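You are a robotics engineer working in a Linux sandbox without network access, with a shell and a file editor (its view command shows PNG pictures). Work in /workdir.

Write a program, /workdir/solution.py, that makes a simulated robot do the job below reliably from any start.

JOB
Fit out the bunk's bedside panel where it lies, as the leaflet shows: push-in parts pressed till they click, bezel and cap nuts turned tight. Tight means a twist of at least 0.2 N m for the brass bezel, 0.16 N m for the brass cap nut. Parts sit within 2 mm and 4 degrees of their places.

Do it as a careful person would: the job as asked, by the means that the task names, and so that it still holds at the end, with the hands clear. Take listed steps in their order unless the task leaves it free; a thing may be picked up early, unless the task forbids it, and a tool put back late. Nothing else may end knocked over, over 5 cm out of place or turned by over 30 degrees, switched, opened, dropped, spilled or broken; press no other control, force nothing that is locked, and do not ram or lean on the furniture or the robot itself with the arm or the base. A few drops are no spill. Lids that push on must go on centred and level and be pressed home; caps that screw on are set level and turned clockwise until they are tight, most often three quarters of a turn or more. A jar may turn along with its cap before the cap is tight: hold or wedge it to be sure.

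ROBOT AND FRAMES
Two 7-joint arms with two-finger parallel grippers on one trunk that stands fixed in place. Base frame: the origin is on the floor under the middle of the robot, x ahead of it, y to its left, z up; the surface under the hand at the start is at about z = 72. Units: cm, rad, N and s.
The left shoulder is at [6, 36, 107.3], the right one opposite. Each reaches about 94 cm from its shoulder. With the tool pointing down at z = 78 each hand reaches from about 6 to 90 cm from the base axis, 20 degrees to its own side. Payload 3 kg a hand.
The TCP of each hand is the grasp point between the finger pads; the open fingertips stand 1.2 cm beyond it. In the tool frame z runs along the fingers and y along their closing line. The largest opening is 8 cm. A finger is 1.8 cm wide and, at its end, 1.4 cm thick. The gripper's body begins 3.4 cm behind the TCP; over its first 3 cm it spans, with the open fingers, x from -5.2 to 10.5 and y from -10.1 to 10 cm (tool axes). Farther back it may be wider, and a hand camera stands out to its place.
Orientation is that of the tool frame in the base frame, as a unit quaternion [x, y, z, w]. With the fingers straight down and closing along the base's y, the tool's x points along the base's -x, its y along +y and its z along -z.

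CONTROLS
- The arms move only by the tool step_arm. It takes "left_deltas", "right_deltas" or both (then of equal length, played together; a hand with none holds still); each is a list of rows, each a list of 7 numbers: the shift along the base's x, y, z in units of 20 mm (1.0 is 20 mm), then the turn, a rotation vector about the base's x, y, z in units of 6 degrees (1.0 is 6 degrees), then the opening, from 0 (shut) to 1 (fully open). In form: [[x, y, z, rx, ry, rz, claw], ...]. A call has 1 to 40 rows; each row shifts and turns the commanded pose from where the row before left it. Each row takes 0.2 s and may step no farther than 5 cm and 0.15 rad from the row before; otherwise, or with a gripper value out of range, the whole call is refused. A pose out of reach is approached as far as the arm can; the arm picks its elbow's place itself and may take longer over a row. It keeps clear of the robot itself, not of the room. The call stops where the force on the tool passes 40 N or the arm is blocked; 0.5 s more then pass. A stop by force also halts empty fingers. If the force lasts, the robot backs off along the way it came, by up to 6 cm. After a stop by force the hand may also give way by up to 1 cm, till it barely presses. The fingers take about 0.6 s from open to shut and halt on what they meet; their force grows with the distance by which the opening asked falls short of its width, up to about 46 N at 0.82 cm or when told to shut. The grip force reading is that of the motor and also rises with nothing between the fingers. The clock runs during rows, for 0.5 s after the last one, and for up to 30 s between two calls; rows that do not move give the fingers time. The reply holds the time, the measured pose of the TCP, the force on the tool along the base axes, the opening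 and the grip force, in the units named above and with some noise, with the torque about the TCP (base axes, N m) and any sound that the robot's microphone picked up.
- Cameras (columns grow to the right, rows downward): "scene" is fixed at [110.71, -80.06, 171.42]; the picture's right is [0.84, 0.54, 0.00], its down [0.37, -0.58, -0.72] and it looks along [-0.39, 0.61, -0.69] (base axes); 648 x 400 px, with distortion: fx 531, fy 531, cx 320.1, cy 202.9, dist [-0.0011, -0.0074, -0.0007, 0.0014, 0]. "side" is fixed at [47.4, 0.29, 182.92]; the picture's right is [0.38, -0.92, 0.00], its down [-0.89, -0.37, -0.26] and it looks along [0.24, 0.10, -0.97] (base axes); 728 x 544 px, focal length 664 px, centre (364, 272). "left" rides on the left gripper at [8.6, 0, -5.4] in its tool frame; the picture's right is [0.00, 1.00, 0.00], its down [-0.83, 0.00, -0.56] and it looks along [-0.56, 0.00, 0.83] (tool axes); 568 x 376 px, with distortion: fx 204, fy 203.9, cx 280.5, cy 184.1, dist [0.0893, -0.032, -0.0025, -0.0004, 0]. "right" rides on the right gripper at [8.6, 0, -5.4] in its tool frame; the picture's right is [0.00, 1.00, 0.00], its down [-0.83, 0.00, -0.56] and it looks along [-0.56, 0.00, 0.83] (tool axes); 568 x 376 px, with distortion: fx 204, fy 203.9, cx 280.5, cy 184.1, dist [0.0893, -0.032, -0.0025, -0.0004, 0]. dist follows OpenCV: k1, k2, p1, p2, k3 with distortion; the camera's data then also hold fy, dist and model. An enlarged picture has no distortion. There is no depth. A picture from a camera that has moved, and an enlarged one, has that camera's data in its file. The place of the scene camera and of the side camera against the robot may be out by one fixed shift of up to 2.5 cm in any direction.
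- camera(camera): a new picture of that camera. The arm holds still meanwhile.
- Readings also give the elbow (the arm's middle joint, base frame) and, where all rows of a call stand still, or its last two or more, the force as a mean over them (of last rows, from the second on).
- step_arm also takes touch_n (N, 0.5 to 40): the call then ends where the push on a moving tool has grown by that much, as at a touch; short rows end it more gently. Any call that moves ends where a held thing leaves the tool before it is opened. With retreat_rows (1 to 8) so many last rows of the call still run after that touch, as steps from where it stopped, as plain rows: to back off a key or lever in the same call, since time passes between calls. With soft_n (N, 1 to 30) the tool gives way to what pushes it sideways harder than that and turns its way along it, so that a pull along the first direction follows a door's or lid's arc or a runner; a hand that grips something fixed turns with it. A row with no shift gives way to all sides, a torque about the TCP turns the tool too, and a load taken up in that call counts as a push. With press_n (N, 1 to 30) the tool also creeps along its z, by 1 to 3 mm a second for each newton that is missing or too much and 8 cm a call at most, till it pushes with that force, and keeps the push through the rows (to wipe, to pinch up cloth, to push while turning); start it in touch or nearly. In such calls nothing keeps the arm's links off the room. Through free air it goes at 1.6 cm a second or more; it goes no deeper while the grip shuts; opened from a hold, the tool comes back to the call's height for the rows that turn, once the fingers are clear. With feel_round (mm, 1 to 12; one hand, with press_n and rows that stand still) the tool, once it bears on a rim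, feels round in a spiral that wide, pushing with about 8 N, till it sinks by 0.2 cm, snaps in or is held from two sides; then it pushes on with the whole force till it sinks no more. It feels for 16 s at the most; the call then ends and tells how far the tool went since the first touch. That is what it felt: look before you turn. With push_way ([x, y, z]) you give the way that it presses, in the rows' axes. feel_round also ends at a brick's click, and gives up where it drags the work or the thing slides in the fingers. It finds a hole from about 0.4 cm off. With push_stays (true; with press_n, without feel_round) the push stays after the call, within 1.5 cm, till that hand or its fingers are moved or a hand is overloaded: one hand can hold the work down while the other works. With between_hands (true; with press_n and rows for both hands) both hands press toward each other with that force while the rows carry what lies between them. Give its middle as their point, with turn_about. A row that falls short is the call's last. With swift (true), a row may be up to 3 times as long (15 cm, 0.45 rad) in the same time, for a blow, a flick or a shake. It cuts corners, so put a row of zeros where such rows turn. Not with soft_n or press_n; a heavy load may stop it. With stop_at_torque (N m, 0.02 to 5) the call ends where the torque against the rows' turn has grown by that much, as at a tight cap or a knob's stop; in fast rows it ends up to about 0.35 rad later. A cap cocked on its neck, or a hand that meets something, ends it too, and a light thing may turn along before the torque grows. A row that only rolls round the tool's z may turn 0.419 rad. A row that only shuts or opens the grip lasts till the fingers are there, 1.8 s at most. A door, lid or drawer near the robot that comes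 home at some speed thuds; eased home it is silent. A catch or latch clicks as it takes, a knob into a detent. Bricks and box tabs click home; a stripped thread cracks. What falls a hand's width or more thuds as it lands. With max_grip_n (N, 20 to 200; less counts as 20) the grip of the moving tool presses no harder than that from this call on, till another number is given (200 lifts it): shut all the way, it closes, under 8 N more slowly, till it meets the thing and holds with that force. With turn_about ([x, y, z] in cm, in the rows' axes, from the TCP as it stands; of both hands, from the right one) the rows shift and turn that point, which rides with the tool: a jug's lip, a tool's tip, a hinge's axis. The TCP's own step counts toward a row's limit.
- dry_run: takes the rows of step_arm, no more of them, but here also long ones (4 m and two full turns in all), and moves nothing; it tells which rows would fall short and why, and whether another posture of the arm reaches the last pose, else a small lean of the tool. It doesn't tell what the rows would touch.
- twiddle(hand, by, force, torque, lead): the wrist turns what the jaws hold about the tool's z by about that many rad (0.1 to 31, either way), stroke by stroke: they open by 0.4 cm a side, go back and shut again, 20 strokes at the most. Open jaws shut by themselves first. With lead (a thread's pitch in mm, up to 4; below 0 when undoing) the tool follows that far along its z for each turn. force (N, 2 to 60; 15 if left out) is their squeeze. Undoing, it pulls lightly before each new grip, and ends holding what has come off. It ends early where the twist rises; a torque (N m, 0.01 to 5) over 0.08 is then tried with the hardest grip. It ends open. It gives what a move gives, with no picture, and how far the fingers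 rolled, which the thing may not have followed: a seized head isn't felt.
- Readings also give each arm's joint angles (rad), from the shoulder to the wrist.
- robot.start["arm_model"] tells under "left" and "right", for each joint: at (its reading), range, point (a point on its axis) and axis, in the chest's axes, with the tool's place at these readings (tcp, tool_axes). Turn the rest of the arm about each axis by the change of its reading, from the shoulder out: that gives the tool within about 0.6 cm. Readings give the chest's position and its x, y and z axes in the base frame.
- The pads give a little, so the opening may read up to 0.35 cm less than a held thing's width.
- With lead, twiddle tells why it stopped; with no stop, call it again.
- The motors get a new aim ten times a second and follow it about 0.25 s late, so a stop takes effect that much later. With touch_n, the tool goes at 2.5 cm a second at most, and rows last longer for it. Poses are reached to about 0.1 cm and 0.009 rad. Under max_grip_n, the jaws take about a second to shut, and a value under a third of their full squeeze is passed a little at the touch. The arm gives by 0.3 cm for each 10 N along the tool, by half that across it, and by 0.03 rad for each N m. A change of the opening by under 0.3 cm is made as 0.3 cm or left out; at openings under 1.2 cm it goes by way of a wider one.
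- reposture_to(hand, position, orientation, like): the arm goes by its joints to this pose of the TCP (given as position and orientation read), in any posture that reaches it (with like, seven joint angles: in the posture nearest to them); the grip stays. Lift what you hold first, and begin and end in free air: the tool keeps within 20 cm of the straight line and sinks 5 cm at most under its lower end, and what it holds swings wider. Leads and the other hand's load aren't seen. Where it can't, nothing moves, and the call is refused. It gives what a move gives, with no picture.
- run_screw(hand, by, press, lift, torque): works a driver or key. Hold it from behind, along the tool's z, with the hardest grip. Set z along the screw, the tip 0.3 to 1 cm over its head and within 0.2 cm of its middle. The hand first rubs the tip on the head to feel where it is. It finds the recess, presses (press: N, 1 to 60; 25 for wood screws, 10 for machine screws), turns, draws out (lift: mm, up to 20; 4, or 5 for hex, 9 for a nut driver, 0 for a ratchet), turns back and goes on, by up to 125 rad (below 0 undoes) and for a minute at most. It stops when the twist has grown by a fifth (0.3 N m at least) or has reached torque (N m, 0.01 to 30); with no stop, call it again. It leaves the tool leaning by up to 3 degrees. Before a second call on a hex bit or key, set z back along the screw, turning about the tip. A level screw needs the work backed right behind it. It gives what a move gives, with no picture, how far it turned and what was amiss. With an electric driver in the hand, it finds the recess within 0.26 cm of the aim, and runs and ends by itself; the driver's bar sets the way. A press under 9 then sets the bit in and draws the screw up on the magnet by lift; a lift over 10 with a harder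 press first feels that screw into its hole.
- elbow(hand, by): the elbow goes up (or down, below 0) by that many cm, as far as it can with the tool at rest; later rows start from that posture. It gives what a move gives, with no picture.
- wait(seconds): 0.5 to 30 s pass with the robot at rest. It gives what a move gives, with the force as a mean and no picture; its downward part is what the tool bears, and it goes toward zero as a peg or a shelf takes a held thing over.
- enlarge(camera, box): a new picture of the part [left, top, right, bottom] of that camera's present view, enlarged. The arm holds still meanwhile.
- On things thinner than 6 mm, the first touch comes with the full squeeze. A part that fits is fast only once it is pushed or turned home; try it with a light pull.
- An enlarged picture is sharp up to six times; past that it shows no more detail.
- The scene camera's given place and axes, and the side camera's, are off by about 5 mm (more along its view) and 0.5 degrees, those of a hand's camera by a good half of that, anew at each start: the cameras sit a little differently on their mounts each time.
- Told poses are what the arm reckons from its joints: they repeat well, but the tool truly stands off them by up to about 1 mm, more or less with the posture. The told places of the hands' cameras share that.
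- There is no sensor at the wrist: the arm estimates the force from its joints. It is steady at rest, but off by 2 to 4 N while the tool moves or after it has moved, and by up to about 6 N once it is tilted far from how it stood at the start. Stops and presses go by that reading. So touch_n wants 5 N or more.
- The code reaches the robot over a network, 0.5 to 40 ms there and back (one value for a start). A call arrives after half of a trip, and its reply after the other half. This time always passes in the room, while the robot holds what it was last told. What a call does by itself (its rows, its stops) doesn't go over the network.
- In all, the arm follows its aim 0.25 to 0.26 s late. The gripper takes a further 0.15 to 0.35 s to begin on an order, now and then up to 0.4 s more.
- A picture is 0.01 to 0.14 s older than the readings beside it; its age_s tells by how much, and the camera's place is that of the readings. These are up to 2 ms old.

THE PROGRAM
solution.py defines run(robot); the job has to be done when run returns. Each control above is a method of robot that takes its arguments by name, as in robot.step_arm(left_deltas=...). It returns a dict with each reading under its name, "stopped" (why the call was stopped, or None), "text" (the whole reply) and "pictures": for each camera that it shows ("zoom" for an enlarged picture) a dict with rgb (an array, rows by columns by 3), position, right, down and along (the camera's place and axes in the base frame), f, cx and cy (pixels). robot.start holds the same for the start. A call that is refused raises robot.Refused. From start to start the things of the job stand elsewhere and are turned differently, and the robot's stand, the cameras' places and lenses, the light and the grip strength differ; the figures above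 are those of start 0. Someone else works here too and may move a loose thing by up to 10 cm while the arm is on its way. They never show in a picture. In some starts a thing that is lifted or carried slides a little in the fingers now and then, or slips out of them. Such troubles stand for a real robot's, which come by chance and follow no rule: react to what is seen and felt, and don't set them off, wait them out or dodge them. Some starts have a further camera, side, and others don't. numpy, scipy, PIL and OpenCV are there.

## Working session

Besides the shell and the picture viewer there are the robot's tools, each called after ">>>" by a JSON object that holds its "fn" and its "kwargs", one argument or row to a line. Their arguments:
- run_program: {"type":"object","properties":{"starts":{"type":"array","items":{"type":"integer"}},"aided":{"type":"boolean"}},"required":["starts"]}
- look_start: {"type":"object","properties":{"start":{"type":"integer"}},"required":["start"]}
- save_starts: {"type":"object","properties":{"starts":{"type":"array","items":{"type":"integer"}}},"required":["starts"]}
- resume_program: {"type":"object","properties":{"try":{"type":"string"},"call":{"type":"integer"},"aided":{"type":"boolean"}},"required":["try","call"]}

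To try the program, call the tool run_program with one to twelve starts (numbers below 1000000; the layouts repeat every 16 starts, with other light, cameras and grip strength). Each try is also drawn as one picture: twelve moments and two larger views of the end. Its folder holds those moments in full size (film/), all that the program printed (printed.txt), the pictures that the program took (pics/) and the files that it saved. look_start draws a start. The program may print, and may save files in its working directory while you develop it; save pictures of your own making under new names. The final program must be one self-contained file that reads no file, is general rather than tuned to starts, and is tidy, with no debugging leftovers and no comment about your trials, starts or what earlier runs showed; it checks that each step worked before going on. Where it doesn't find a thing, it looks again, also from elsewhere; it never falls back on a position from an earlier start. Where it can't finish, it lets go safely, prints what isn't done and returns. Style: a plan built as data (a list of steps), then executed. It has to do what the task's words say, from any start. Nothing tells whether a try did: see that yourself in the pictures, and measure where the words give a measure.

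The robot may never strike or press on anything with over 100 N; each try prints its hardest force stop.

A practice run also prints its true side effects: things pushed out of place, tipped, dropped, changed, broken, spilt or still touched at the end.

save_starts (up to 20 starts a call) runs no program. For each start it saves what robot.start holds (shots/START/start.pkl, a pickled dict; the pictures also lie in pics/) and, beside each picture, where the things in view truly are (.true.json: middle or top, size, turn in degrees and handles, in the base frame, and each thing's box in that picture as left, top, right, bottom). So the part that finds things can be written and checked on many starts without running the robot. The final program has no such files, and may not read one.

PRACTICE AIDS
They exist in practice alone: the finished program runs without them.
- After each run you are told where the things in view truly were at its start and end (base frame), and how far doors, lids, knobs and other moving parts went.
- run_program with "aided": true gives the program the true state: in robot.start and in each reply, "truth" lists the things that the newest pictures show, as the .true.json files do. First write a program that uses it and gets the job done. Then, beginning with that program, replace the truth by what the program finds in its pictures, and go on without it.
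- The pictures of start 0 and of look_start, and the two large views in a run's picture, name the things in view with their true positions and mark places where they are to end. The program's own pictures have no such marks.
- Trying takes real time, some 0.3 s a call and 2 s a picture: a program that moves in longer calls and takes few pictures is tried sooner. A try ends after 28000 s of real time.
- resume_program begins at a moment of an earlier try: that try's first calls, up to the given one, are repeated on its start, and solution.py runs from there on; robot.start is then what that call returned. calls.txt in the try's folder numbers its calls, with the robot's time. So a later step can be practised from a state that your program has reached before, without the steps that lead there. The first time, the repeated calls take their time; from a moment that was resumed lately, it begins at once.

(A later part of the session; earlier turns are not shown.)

```bash
cd /workdir && ls -la . src dev && wc -l src/*.py && cat src/a_geom.py
```

```text
.:
total 40
drwxr-xr-x  8 agent agent 4096 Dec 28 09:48 .
drwxr-xr-x 22 root  root  4096 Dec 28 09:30 ..
drwxr-xr-x  2 agent agent 4096 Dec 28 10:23 dev
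drwxr-xr-x  2 agent agent 4096 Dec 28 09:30 pics
drwxr-xr-x 10 agent agent 4096 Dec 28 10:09 runs
drwxr-xr-x 18 agent agent 4096 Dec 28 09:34 shots
-rw-r--r--  1 agent agent 4816 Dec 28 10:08 solution.py
drwxr-xr-x  2 agent agent 4096 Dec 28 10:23 src
drwxr-xr-x  3 agent agent 4096 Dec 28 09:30 start0

dev:
total 136
drwxr-xr-x 2 agent agent 4096 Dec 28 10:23 .
drwxr-xr-x 8 agent agent 4096 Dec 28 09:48 ..
-rw-r--r-- 1 agent agent 7095 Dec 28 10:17 a_geom.py
-rw-r--r-- 1 agent agent  765 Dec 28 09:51 cal0.pkl
-rw-r--r-- 1 agent agent  570 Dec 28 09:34 dev_starts.py
-rw-r--r-- 1 agent agent  858 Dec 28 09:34 dev_starts2.py
-rw-r--r-- 1 agent agent 1923 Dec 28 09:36 e1.py
-rw-r--r-- 1 agent agent 2460 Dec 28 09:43 e2.py
-rw-r--r-- 1 agent agent 2480 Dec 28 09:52 e3.py
-rw-r--r-- 1 agent agent 1036 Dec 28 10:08 e4.py
-rw-r--r-- 1 agent agent  953 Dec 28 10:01 g_fix.py
-rw-r--r-- 1 agent agent  809 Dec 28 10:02 g_fix2.py
-rw-r--r-- 1 agent agent 1092 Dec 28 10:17 g_hand.py
-rw-r--r-- 1 agent agent  892 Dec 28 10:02 g_lay.py
-rw-r--r-- 1 agent agent 1664 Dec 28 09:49 g_panel.py
-rw-r--r-- 1 agent agent 1071 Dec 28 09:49 g_panel2.py
-rw-r--r-- 1 agent agent  457 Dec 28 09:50 g_panel3.py
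-rw-r--r-- 1 agent agent  639 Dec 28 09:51 g_panel4.py
-rw-r--r-- 1 agent agent 3640 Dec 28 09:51 g_parts.py
-rw-r--r-- 1 agent agent 3077 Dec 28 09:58 g_parts2.py
-rw-r--r-- 1 agent agent  459 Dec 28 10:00 g_parts3.py
-rw-r--r-- 1 agent agent 1457 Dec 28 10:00 g_parts4.py
-rw-r--r-- 1 agent agent 1253 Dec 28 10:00 g_parts5.py
-rw-r--r-- 1 agent agent 6345 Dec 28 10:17 gfit.py
-rw-r--r-- 1 agent agent 2182 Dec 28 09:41 kin.py
-rw-r--r-- 1 agent agent 2430 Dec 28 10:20 lib.py
-rw-r--r-- 1 agent agent  433 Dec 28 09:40 mont.py
-rw-r--r-- 1 agent agent  989 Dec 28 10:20 t_cal.py
-rw-r--r-- 1 agent agent 1587 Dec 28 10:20 t_col.py
-rw-r--r-- 1 agent agent  415 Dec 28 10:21 t_col2.py
-rw-r--r-- 1 agent agent 2027 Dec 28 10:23 t_find.py
-rw-r--r-- 1 agent agent 3780 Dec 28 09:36 xlib.py

src:
total 60
drwxr-xr-x 2 agent agent  4096 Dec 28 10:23 .
drwxr-xr-x 8 agent agent  4096 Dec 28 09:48 ..
-rw-r--r-- 1 agent agent  9762 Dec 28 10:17 a_geom.py
-rw-r--r-- 1 agent agent  6932 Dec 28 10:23 b_parts.py
-rw-r--r-- 1 agent agent  2106 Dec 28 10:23 b_plan.py
-rw-r--r-- 1 agent agent 12585 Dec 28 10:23 c_vision.py
-rw-r--r-- 1 agent agent 11266 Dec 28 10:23 d_world.py
  265 src/a_geom.py
  138 src/b_parts.py
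   41 src/b_plan.py
  256 src/c_vision.py
  227 src/d_world.py
  927 total
import itertools
from dataclasses import dataclass, field
from functools import cached_property

import cv2
import numpy as np
from scipy.spatial.transform import Rotation

# ---------------------------------------------------------------- geometry

X, Y, Z = np.eye(3)


def unit(v):
    v = np.asarray(v, float)
    return v / np.maximum(np.linalg.norm(v, axis=-1, keepdims=True), 1e-12)


def norm(v):
    return np.linalg.norm(v, axis=-1)


def turn(axis, degrees):
    """The rotation matrix of a turn about an axis."""
    return cv2.Rodrigues(unit(axis) * np.radians(degrees))[0]


def rotvec(R):
    return Rotation.from_matrix(R).as_rotvec()


def pose(p=(0, 0, 0), R=np.eye(3)):
    T = np.eye(4)
    T[:3, :3], T[:3, 3] = R, p
    return T


def placed(x=0.0, y=0.0, z=0.0, yaw=0.0):
    return pose((x, y, z), turn(Z, yaw))


def inv(T):
    return pose(-T[:3, :3].T @ T[:3, 3], T[:3, :3].T)


def apply(T, points):
    """Points carried by one pose, or by each of a stack of poses."""
    points = np.asarray(points, float)
    shift = T[..., None, :3, 3] if points.ndim > 1 else T[..., :3, 3]
    return points @ np.swapaxes(T[..., :3, :3], -1, -2) + shift


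def shifted(T, d):
    return pose(T[:3, 3] + d, T[:3, :3])


def raised(T, dz):
    return shifted(T, dz * Z)


def motion(twist):
    """The pose made of a shift and a rotation vector, or a stack of them."""
    twist = np.asarray(twist, float)
    T = np.zeros(twist.shape[:-1] + (4, 4))
    T[..., :3, :3] = Rotation.from_rotvec(twist[..., 3:]).as_matrix()
    T[..., :3, 3], T[..., 3, 3] = twist[..., :3], 1
    return T


def angle_between(a, b):
    return np.degrees(np.arccos(np.clip((unit(a) * unit(b)).sum(-1), -1, 1)))


def heading(v):
    return np.degrees(np.arctan2(v[..., 1], v[..., 0]))


def wrapped(degrees):
    return (degrees + 180) % 360 - 180


def grid(*axes):
    return np.stack(np.meshgrid(*axes, indexing="ij"), -1).reshape(-1, len(axes)).astype(float)


def spread(low, high, step):
    """Evenly spaced values from low to high, at most a step apart."""
    return np.linspace(low, high, int(np.ceil((high - low) / step - 1e-9)) + 1)


def fractions(length, spacing, least=1):
    n = max(least, int(length / spacing + 0.437))
    return (np.arange(n) + 0.5) / n


def along(a, b, spacing):
    t = fractions(norm(b - a), spacing)[:, None]
    return a + t * (b - a), np.tile(unit(b - a), (len(t), 1))


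# ------------------------------------------------------------------ shapes

@dataclass
class Piece:
    """A box or a round piece along z, whose half sizes may taper from z0 to z1."""
    round: bool
    centre: tuple
    z0: float
    z1: float
    low: tuple
    high: tuple
    cut: bool = False
    creases: bool = True

    def half(self, z):
        t = np.clip((z - self.z0) / (self.z1 - self.z0), 0, 1)
        return [a + (b - a) * t for a, b in zip(self.low, self.high)]

    def distance(self, P):
        x, y, z = P[..., 0] - self.centre[0], P[..., 1] - self.centre[1], P[..., 2]
        a, b = self.low if self.low == self.high else self.half(z)
        side = np.hypot(x, y) - a if self.round else np.maximum(np.abs(x) - a, np.abs(y) - b)
        return np.maximum(side, np.maximum(self.z0 - z, z - self.z1))

    def span(self, origin, ray):
        """Where rays enter the piece and where they leave it."""
        x, y, z = (origin - [*self.centre, self.z0]).T
        dx, dy, dz = ray.T
        height = self.z1 - self.z0
        slopes = [(b - a) / height for a, b in zip(self.low, self.high)]
        walls = [(-dz, z), (dz, height - z)]
        enter, leave = np.full(len(ray), -1e9), np.full(len(ray), 1e9)
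        if self.round:
            r, dr = self.low[0] + slopes[0] * z, slopes[0] * dz
            a, b, c = dx * dx + dy * dy - dr * dr + 1e-14, x * dx + y * dy - r * dr, x * x + y * y - r * r
            root = np.sqrt(np.maximum(b * b - a * c, 0))
            first, second = (-b - root) / a, (-b + root) / a
            enter = np.where((a > 0) | (dr > 0), first, enter)
            leave = np.where((a > 0) | (dr < 0), second, leave)
        else:
            for p, d, half, slope in zip((x, y), (dx, dy), self.low, slopes):
                walls += [(side * d - slope * dz, half + slope * z - side * p) for side in (1, -1)]
        for rate, room in walls:
            t = room / (rate + 1e-14)
            enter = np.where(rate <= -1e-14, np.maximum(enter, t), enter)
            leave = np.where(rate > -1e-14, np.minimum(leave, t), leave)
        return enter, leave

    def corners(self, z):
        a, b = self.half(z)
        return np.array([[a, b, z], [-a, b, z], [-a, -b, z], [a, -b, z]]) + [*self.centre, 0]

    def edges(self, spacing):
        """Points on the piece's edges with their tangents."""
        if self.round:
            for z, r in ((self.z0, self.low[0]), (self.z1, self.high[0])):
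                t = 2 * np.pi * fractions(2 * np.pi * r, spacing, 12)
                c, s = np.cos(t), np.sin(t)
                yield np.c_[r * c, r * s, 0 * t + z] + [*self.centre, 0], np.c_[-s, c, 0 * t]
        else:
            low, high = self.corners(self.z0), self.corners(self.z1)
            for i in range(4):
                for a, b in ((low[i - 1], low[i]), (high[i - 1], high[i]), (low[i], high[i])):
                    yield along(a, b, spacing)

    def limbs(self, eye, spacing):
        """Points on the two lines along which a round piece turns away from the eye."""
        r0, r1 = self.low[0], self.high[0]
        e = eye - [*self.centre, self.z0]
        c = (r0 + (r1 - r0) / (self.z1 - self.z0) * e[2]) / max(np.hypot(*e[:2]), 1e-9)
        if abs(c) < 1:
            for t in np.arctan2(e[1], e[0]) + np.arccos(c) * np.array([1, -1]):
                u = np.array([np.cos(t), np.sin(t), 0])
                yield along(r0 * u + [*self.centre, self.z0], r1 * u + [*self.centre, self.z1], spacing)


def box(sx, sy, z0, z1, at=(0, 0), foot=0.0, **kind):
    """A box; its foot is smaller than its top by `foot` on every side."""
    return Piece(False, at, z0, z1, (sx / 2 - foot, sy / 2 - foot), (sx / 2, sy / 2), **kind)


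def disc(r, z0, z1, at=(0, 0), top=None, **kind):
    top = r if top is None else top
    return Piece(True, at, z0, z1, (r, r), (top, top), **kind)


def lathe(*profile, **kind):
    return [disc(r0, z0, z1, top=r1, **kind) for (z0, r0), (z1, r1) in zip(profile, profile[1:])]


class Shape:
    """A rigid thing made of pieces that are added or cut away in their order."""

    def __init__(self, *pieces, spacing=0.2):
        self.pieces, self.spacing = pieces, spacing
        corners = np.vstack([p.corners(z) for p in pieces if not p.cut for z in (p.z0, p.z1)])
        self.low, self.high = corners.min(0), corners.max(0)
        self.middle = (self.low + self.high) / 2
        self.radius = norm(self.high - self.low) / 2
        self.corners = grid(*zip(self.low, self.high))

    @cached_property
    def creases(self):
        """Points on the shape's sharp edges, with their tangents."""
        edges = [e for p in self.pieces if p.creases for e in p.edges(self.spacing)]
        P, D = (np.vstack(part) for part in zip(*edges))
        u = unit(np.cross(D, [0.31, 0.53, 0.79]))
        t = np.linspace(0, 2 * np.pi, 36, endpoint=False)[:, None, None]
        filled = (self.distance(P + 0.02 * (np.cos(t) * u + np.sin(t) * np.cross(D, u))) < 0).mean(0)
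        first = np.zeros(len(P), bool)
        first[np.unique(np.round(P, 3) + 0.0, axis=0, return_index=True)[1]] = True
        keep = first & (abs(filled - 0.5) > 0.06) & (abs(filled - 0.5) < 0.45)
        return P[keep], D[keep]

    @cached_property
    def hull(self):
        """Points on the edges of the solid pieces."""
        return np.vstack([P for p in self.pieces if not p.cut for P, _ in p.edges(0.5)])

    def distance(self, P):
        """A signed distance to the surface, below zero inside."""
        d = np.full(P.shape[:-1], 1e3)
        for piece in self.pieces:
            d = np.maximum(d, -piece.distance(P)) if piece.cut else np.minimum(d, piece.distance(P))
        return d

    def outline(self, eye):
        """Points of all creases and limbs for an eye in the shape's frame, hidden or not."""
        limbs = [e for p in self.pieces if p.round and not p.cut for e in p.limbs(eye, self.spacing)]
        limbs = [(p, d) for p, d in limbs if np.abs(self.distance(p)).max() < 0.01]
        return [np.vstack(part) for part in zip(self.creases, *limbs)]

    def cast(self, origin, ray):
        """How far unit rays go until they meet the shape."""
        origin = np.broadcast_to(origin, ray.shape)
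        to_middle = self.middle - origin
        near = (to_middle ** 2).sum(1) - np.maximum((to_middle * ray).sum(1), 0) ** 2 < self.radius ** 2
        spans = [piece.span(origin[near], ray[near]) for piece in self.pieces]
        t = np.array([span[piece.cut] for piece, span in zip(self.pieces, spans)]) + 1e-4
        solid = np.zeros(t.shape, bool)
        for piece, (enter, leave) in zip(self.pieces, spans):
            within = (t > enter) & (t < leave)
            solid = solid & ~within if piece.cut else solid | within
        depth = np.full(len(ray), np.inf)
        depth[near] = np.where(solid & (t > 0), t, np.inf).min(0)
        return depth


@dataclass(eq=False)
class Body:
    """A shape at a pose in the base frame; the pose is None while it is not known."""
    name: str
    shape: Shape
    colour: str
    pose: np.ndarray = None

    @property
    def middle(self):
        return apply(self.pose, self.shape.middle)

    def at(self, T):
        return Body(self.name, self.shape, self.colour, T)

    def cast(self, origin, ray):
        return self.shape.cast(apply(inv(self.pose), origin), ray @ self.pose[:3, :3])
```

```bash
cd /workdir && cat src/b_parts.py src/b_plan.py
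```

```text
# ---------------------------------------------- the things of the job, in cm

LAMP_AT, SWITCH_AT = (5.0, 10.5), (5.5, -9.0)
MORTISES_AT = (-6.75, 15.0), (-6.75, -5.0)
PEG_HOLES_AT = (-6.2, -10.0), (-6.2, -15.0)
POCKETS = (-3.0, 1.6, 2.4), (-0.2, 2.0, 2.0), (2.9, 2.4, 2.4)
PANEL_HEIGHT = 3.15


def bore(r, z0, z1, at=(0, 0), lead=0.1):
    """A round hole with a lead-in at its top."""
    return [disc(r, z0, z1 - lead, at, cut=True), disc(r, z1 - lead, z1, at, r + lead, cut=True, creases=False)]


def insert(sx, sy, top, *more):
    return Shape(box(sx, sy, 0, 0.12, foot=0.12), box(sx, sy, 0.12, top), *more, spacing=0.1)


def bracket(side):
    return Shape(box(1.0, 3.6, -1.4, -1.25, foot=0.12), box(1.0, 3.6, -1.25, 0), box(1.8, 6.5, 0, 5),
                 box(0.7, 1.09, 0, 5, (0.55 * side, -2), cut=True), disc(0.3, 5, 7, (0, 2)))


PANEL = Shape(box(22, 36, -1.9, 0), *bore(2.33, -1.9, 0, LAMP_AT), box(3.54, 9.34, -1.9, 0, SWITCH_AT, cut=True),
              *[box(3.65, 1.045, -1.4, 0, at, cut=True) for at in MORTISES_AT],
              *[piece for at in PEG_HOLES_AT for piece in bore(0.61, -1.4, 0, at)], spacing=0.25)
JIG = Shape(box(25, 4.4, 0, 2.2, (0, 17.4)), box(25, 4.4, 0, 2.2, (0, -17.4)), spacing=1)
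RACK = Shape(box(13.5, 21, 0, 1.9), spacing=0.5)
BLOCK = Shape(box(5, 9, 0, 1.8), *bore(0.64, 0.4, 1.8, (0, 2.4)), *bore(0.64, 0.4, 1.8, (0, -2.4)))
LEAFLET = Shape(box(0.1, 42.5, 0, 30), spacing=1)
LEAFLET_LEAN = 28.0


@dataclass(eq=False)
class Kind:
    """What a part looks like, how it can lie and how it can be held."""
    shape: Shape
    colour: str
    ups: list           # the directions of its own that can point up when it lies; the usual one first
    pinches: list       # (closing line, points for the TCP), with the widest opening where that is limited
    round: bool = False
    alike: list = field(default_factory=list)  # turns after which it fits just as well

    @cached_property
    def rests(self):
        """Its poses on a surface at height 0, with its middle over the origin."""
        rests = []
        for up in unit(self.ups):
            R = turn(np.cross(up, Z) if abs(up[2]) < 1 else X, angle_between(up, Z))
            x, y, _ = R @ self.shape.middle
            rests.append(pose((-x, -y, -(self.shape.hull @ up).min()), R))
        return rests


def turned(shape, colour, heights, ups, offsets=(0,)):
    pinches = [(Y, grid(offsets, [0], heights)), (Z, grid([0, 0.4, 0.8], [0], [shape.middle[2]]))]
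    return Kind(shape, colour, ups, pinches, round=True)


def boxy(shape, colour, ups, alike):
    (x, y, z), offsets = shape.high, np.array([-0.9, -0.45, 0, 0.45, 0.9])
    heights = [1.45, 1.8, 2.3, 2.8, 3.3]
    pinches = [(Y, grid(offsets, [0], heights)), (X, grid([0], offsets, heights)),
               (Z, grid(offsets, offsets, [z / 2]))]
    return Kind(shape, colour, ups, pinches, alike=alike)


def holed(sx, sy, top, *pieces, depth, room):
    holes = [box(a + room, b + room, top - depth, top, (x, 0), cut=True) for x, a, b in POCKETS]
    return Shape(*pieces, *holes)


HALF_TURN = [turn(Z, 180)]
KINDS = {
    "light can": turned(
        Shape(disc(2.18, 0, 0.12, top=2.3), disc(2.3, 0.12, 2.4), disc(2.85, 2.4, 2.7), disc(2.35, 2.7, 3.8),
              disc(2.05, 1.5, 3.8, cut=True)),
        "black", [1.4, 1.9, 2.5, 3.0, 3.5, 3.8, 4.1], [Z, -Z, (1, 0, 0.24)], (0, 0.6)),
    "lamp module": turned(
        Shape(disc(2.0, 0, 2.6), disc(2.0, 2.6, 2.75, top=1.88), disc(1.61, 2.72, 2.75, cut=True),
              disc(0.69, 2.69, 2.72, cut=True)),
        "metal", [-0.2, 0.6, 1.4, 2.0, 2.6, 3.1], [Z, -Z, X], (0, 0.6)),
    "opal lens": turned(
        Shape(disc(2.29, 0, 1.11), disc(2.12, 0, 0.83, cut=True)),
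        "white", [-0.6, -0.3, 1.4, 1.55, 1.7], [Z, -Z], (0, 0.6)),
    "brass bezel": turned(
        Shape(disc(2.9, 0, 2.65), disc(2.9, 2.65, 2.95, top=2.71), disc(2.45, 0, 2.67, cut=True),
              disc(1.9, 2.67, 2.95, cut=True)),
        "brass", [0.4, 1.2, 1.8, 2.3], [Z, -Z, X], (0, 0.6)),
    "dimmer knob": turned(
        Shape(disc(1.1, 0, 1.42), disc(1.1, 1.42, 1.55, top=0.99), disc(0.3, 0, 1.0, cut=True), spacing=0.1),
        "black", [-0.2, 0.15, 0.8, 1.4, 1.7], [Z, -Z, X], (0, 0.6)),
    "brass cap nut": turned(
        Shape(disc(0.8, 0, 0.39), disc(1.25, 0.39, 1.39),
              *lathe((1.39, 1.25), (1.62, 0.95), (1.76, 0.55), (1.8, 0.15), creases=False),
              disc(0.31, 0, 1.2, cut=True), spacing=0.1),
        "brass", [0.0, 0.35, 0.9, 1.4, 1.7], [Z, -Z, X], (0, 0.6)),
    "peg": turned(
        Shape(disc(0.48, 0, 0.12, top=0.6, creases=False), disc(0.6, 0.12, 1.4), disc(0.9, 1.4, 1.8, top=0.88),
              *lathe((1.8, 0.88), (2.4, 0.68), (3.2, 0.6), (4.2, 0.53), (5.4, 0.53), creases=False),
              *lathe((5.4, 0.53), (5.7, 1.1), (6.2, 1.1), (6.6, 0.68)), spacing=0.12),
        "brown", [4.0, 5.9, 6.3], [(1, 0, 0.05), Z, -Z], (0, 0.45, 0.7)),
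    "rocker insert": boxy(
        insert(1.6, 2.4, 2.7, box(1.2, 1.83, 2.7, 2.9)), "white", [X, Z, -Z, Y], HALF_TURN),
    "charging insert": boxy(
        insert(2.0, 2.0, 2.9, *[box(1.2, 0.45, 2.87, 2.9, (0, y), cut=True) for y in (-0.42, 0.42)]),
        "blue", [X, Z, -Z, Y], HALF_TURN),
    "dimmer insert": boxy(
        insert(2.4, 2.4, 2.85, disc(0.3, 2.85, 3.9)), "black", [X, Z], [turn(Z, a) for a in (90, 180, 270)]),
    "mounting frame": Kind(
        holed(10.6, 4.4, 3.4, box(9.3, 3.5, 0, 0.18, foot=0.18), box(9.3, 3.5, 0.18, 2.65),
              box(10.6, 4.4, 2.65, 3.4), depth=2.0, room=0.05),
        "orange", [Z, -Z, (0, 1, 0.17), (0, -1, 0.17)],
        [(Y, grid([-1.5, 0, 1.5], [0], [0.4, 1.5, 2.4, 3.2, 4.05, 4.3])),
         (Z, grid([-1.6, 1.3], [-1.5, 0, 1.5], [1.7])), (X, grid([4.7], [0], [3.6, 4.0]), 0.7)]),
    "switch cover": Kind(
        holed(11.6, 5.2, 1.11, box(11.6, 5.2, 0, 1.11), box(10.75, 4.55, 0, 0.75, cut=True), depth=0.36, room=0.2),
        "brass", [Z, -Z],
        [(Y, grid([-1.5, 0, 1.5], [0], [-0.6, -0.3, 1.4, 1.55, 1.7])),
         (X, grid([5.0], [0], [1.4, 1.6]), 0.7)]),
    "left ledge bracket": Kind(
        bracket(1), "wood", [X, -X, Y, -Y],
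        [(X, grid([0], [-0.4, 0.4], [2.5, 3.8, 4.5])), (Y, grid([-0.6, 0, 0.6], [0], [2.5, 3.8, 4.5]))]),
    "right ledge bracket": Kind(
        bracket(-1), "wood", [X, -X, Y, -Y],
        [(X, grid([0], [-0.4, 0.4], [2.5, 3.8, 4.5])), (Y, grid([-0.6, 0, 0.6], [0], [2.5, 3.8, 4.5]))]),
    "ledge board": Kind(
        Shape(box(19.3, 1.0, 0, 5.0), spacing=0.25), "wood", [Z, Y, -Y],
        [(Y, grid([-2.5, 0, 2.5], [0], [2.5, 3.5, 4.3])), (Z, grid([-2.5, 0, 2.5], [-0.9, 0, 0.9], [2.5]))],
        alike=HALF_TURN),
    "book bar": Kind(
        Shape(box(22.4, 1.8, 0, 1.0), *bore(0.34, 0, 1, (10, 0)), *bore(0.34, 0, 1, (-10, 0))),
        "brown", [Z, Y],
        [(Y, grid([-5, -3, 0, 3, 5], [0], [-0.4, 0.5, 1.4, 1.6])), (Z, grid([-3, 0, 3], [-0.7, 0, 0.7], [0.5]))],
        alike=HALF_TURN),
}


# ----------------------------------------------------------------- the plan

@dataclass
class Step:
    """One part to fit. Poses and points are in the panel's frame, whose origin is the middle of its top."""
    part: str
    seat: np.ndarray    # the part's pose when it is home
    travel: float       # how far it goes from first entering until it is home
    how: str = "click"  # "click", "lay" or "screw"
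    hold: float = None  # how far it has to be in before it may be let go; all the way if not given
    presses: tuple = ((0, 0),)  # where on its top a fingertip presses it home, in its own frame
    torque: float = 0.0
    pitch: float = 0.0  # mm


def seat(at, z, dx=0.0, dy=0.0):
    return placed(at[0] + dx, at[1] + dy, z, -90)


PLAN = [
    Step("mounting frame", seat(SWITCH_AT, -2.65), 2.65, hold=1.2, presses=((-1.7, 0), (1.25, 0))),
    Step("light can", seat(LAMP_AT, -2.4), 2.4, hold=1.2, presses=((0, 0),)),
    Step("rocker insert", seat(SWITCH_AT, -1.25, dy=3.0), 2.0, hold=1.0),
    Step("charging insert", seat(SWITCH_AT, -1.25, dy=0.2), 2.0, hold=1.0),
    Step("dimmer insert", seat(SWITCH_AT, -1.25, dy=-2.9), 2.0, hold=1.0),
    Step("lamp module", seat(LAMP_AT, -0.9), 2.3, hold=1.2),
    Step("switch cover", seat(SWITCH_AT, 0.0), 1.0, hold=0.5),
    Step("opal lens", seat(LAMP_AT, 1.1), 0.8, hold=0.4),
    Step("dimmer knob", seat(SWITCH_AT, 1.7, dy=-2.9), 0.9, hold=0.5),
    Step("brass bezel", seat(LAMP_AT, 0.3), 1.1, "screw", torque=0.2, pitch=2.0),
    Step("left ledge bracket", seat(MORTISES_AT[0], 0.0), 1.4, hold=0.9),
    Step("right ledge bracket", seat(MORTISES_AT[1], 0.0), 1.4, hold=0.9),
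    Step("ledge board", seat((-8.75, 5.0), 0.0), 5.0, hold=3.0),
    Step("book bar", seat((-4.75, 5.0), 5.0), 2.0, "lay", hold=1.2),
    Step("brass cap nut", seat(MORTISES_AT[0], 6.0, dx=2.0), 1.0, "screw", torque=0.16, pitch=1.0),
    Step("brass cap nut", seat(MORTISES_AT[1], 6.0, dx=2.0), 1.0, "screw", torque=0.16, pitch=1.0),
    Step("peg", seat(PEG_HOLES_AT[0], -1.4), 1.4, hold=0.8),
    Step("peg", seat(PEG_HOLES_AT[1], -1.4), 1.4, hold=0.8),
]
```

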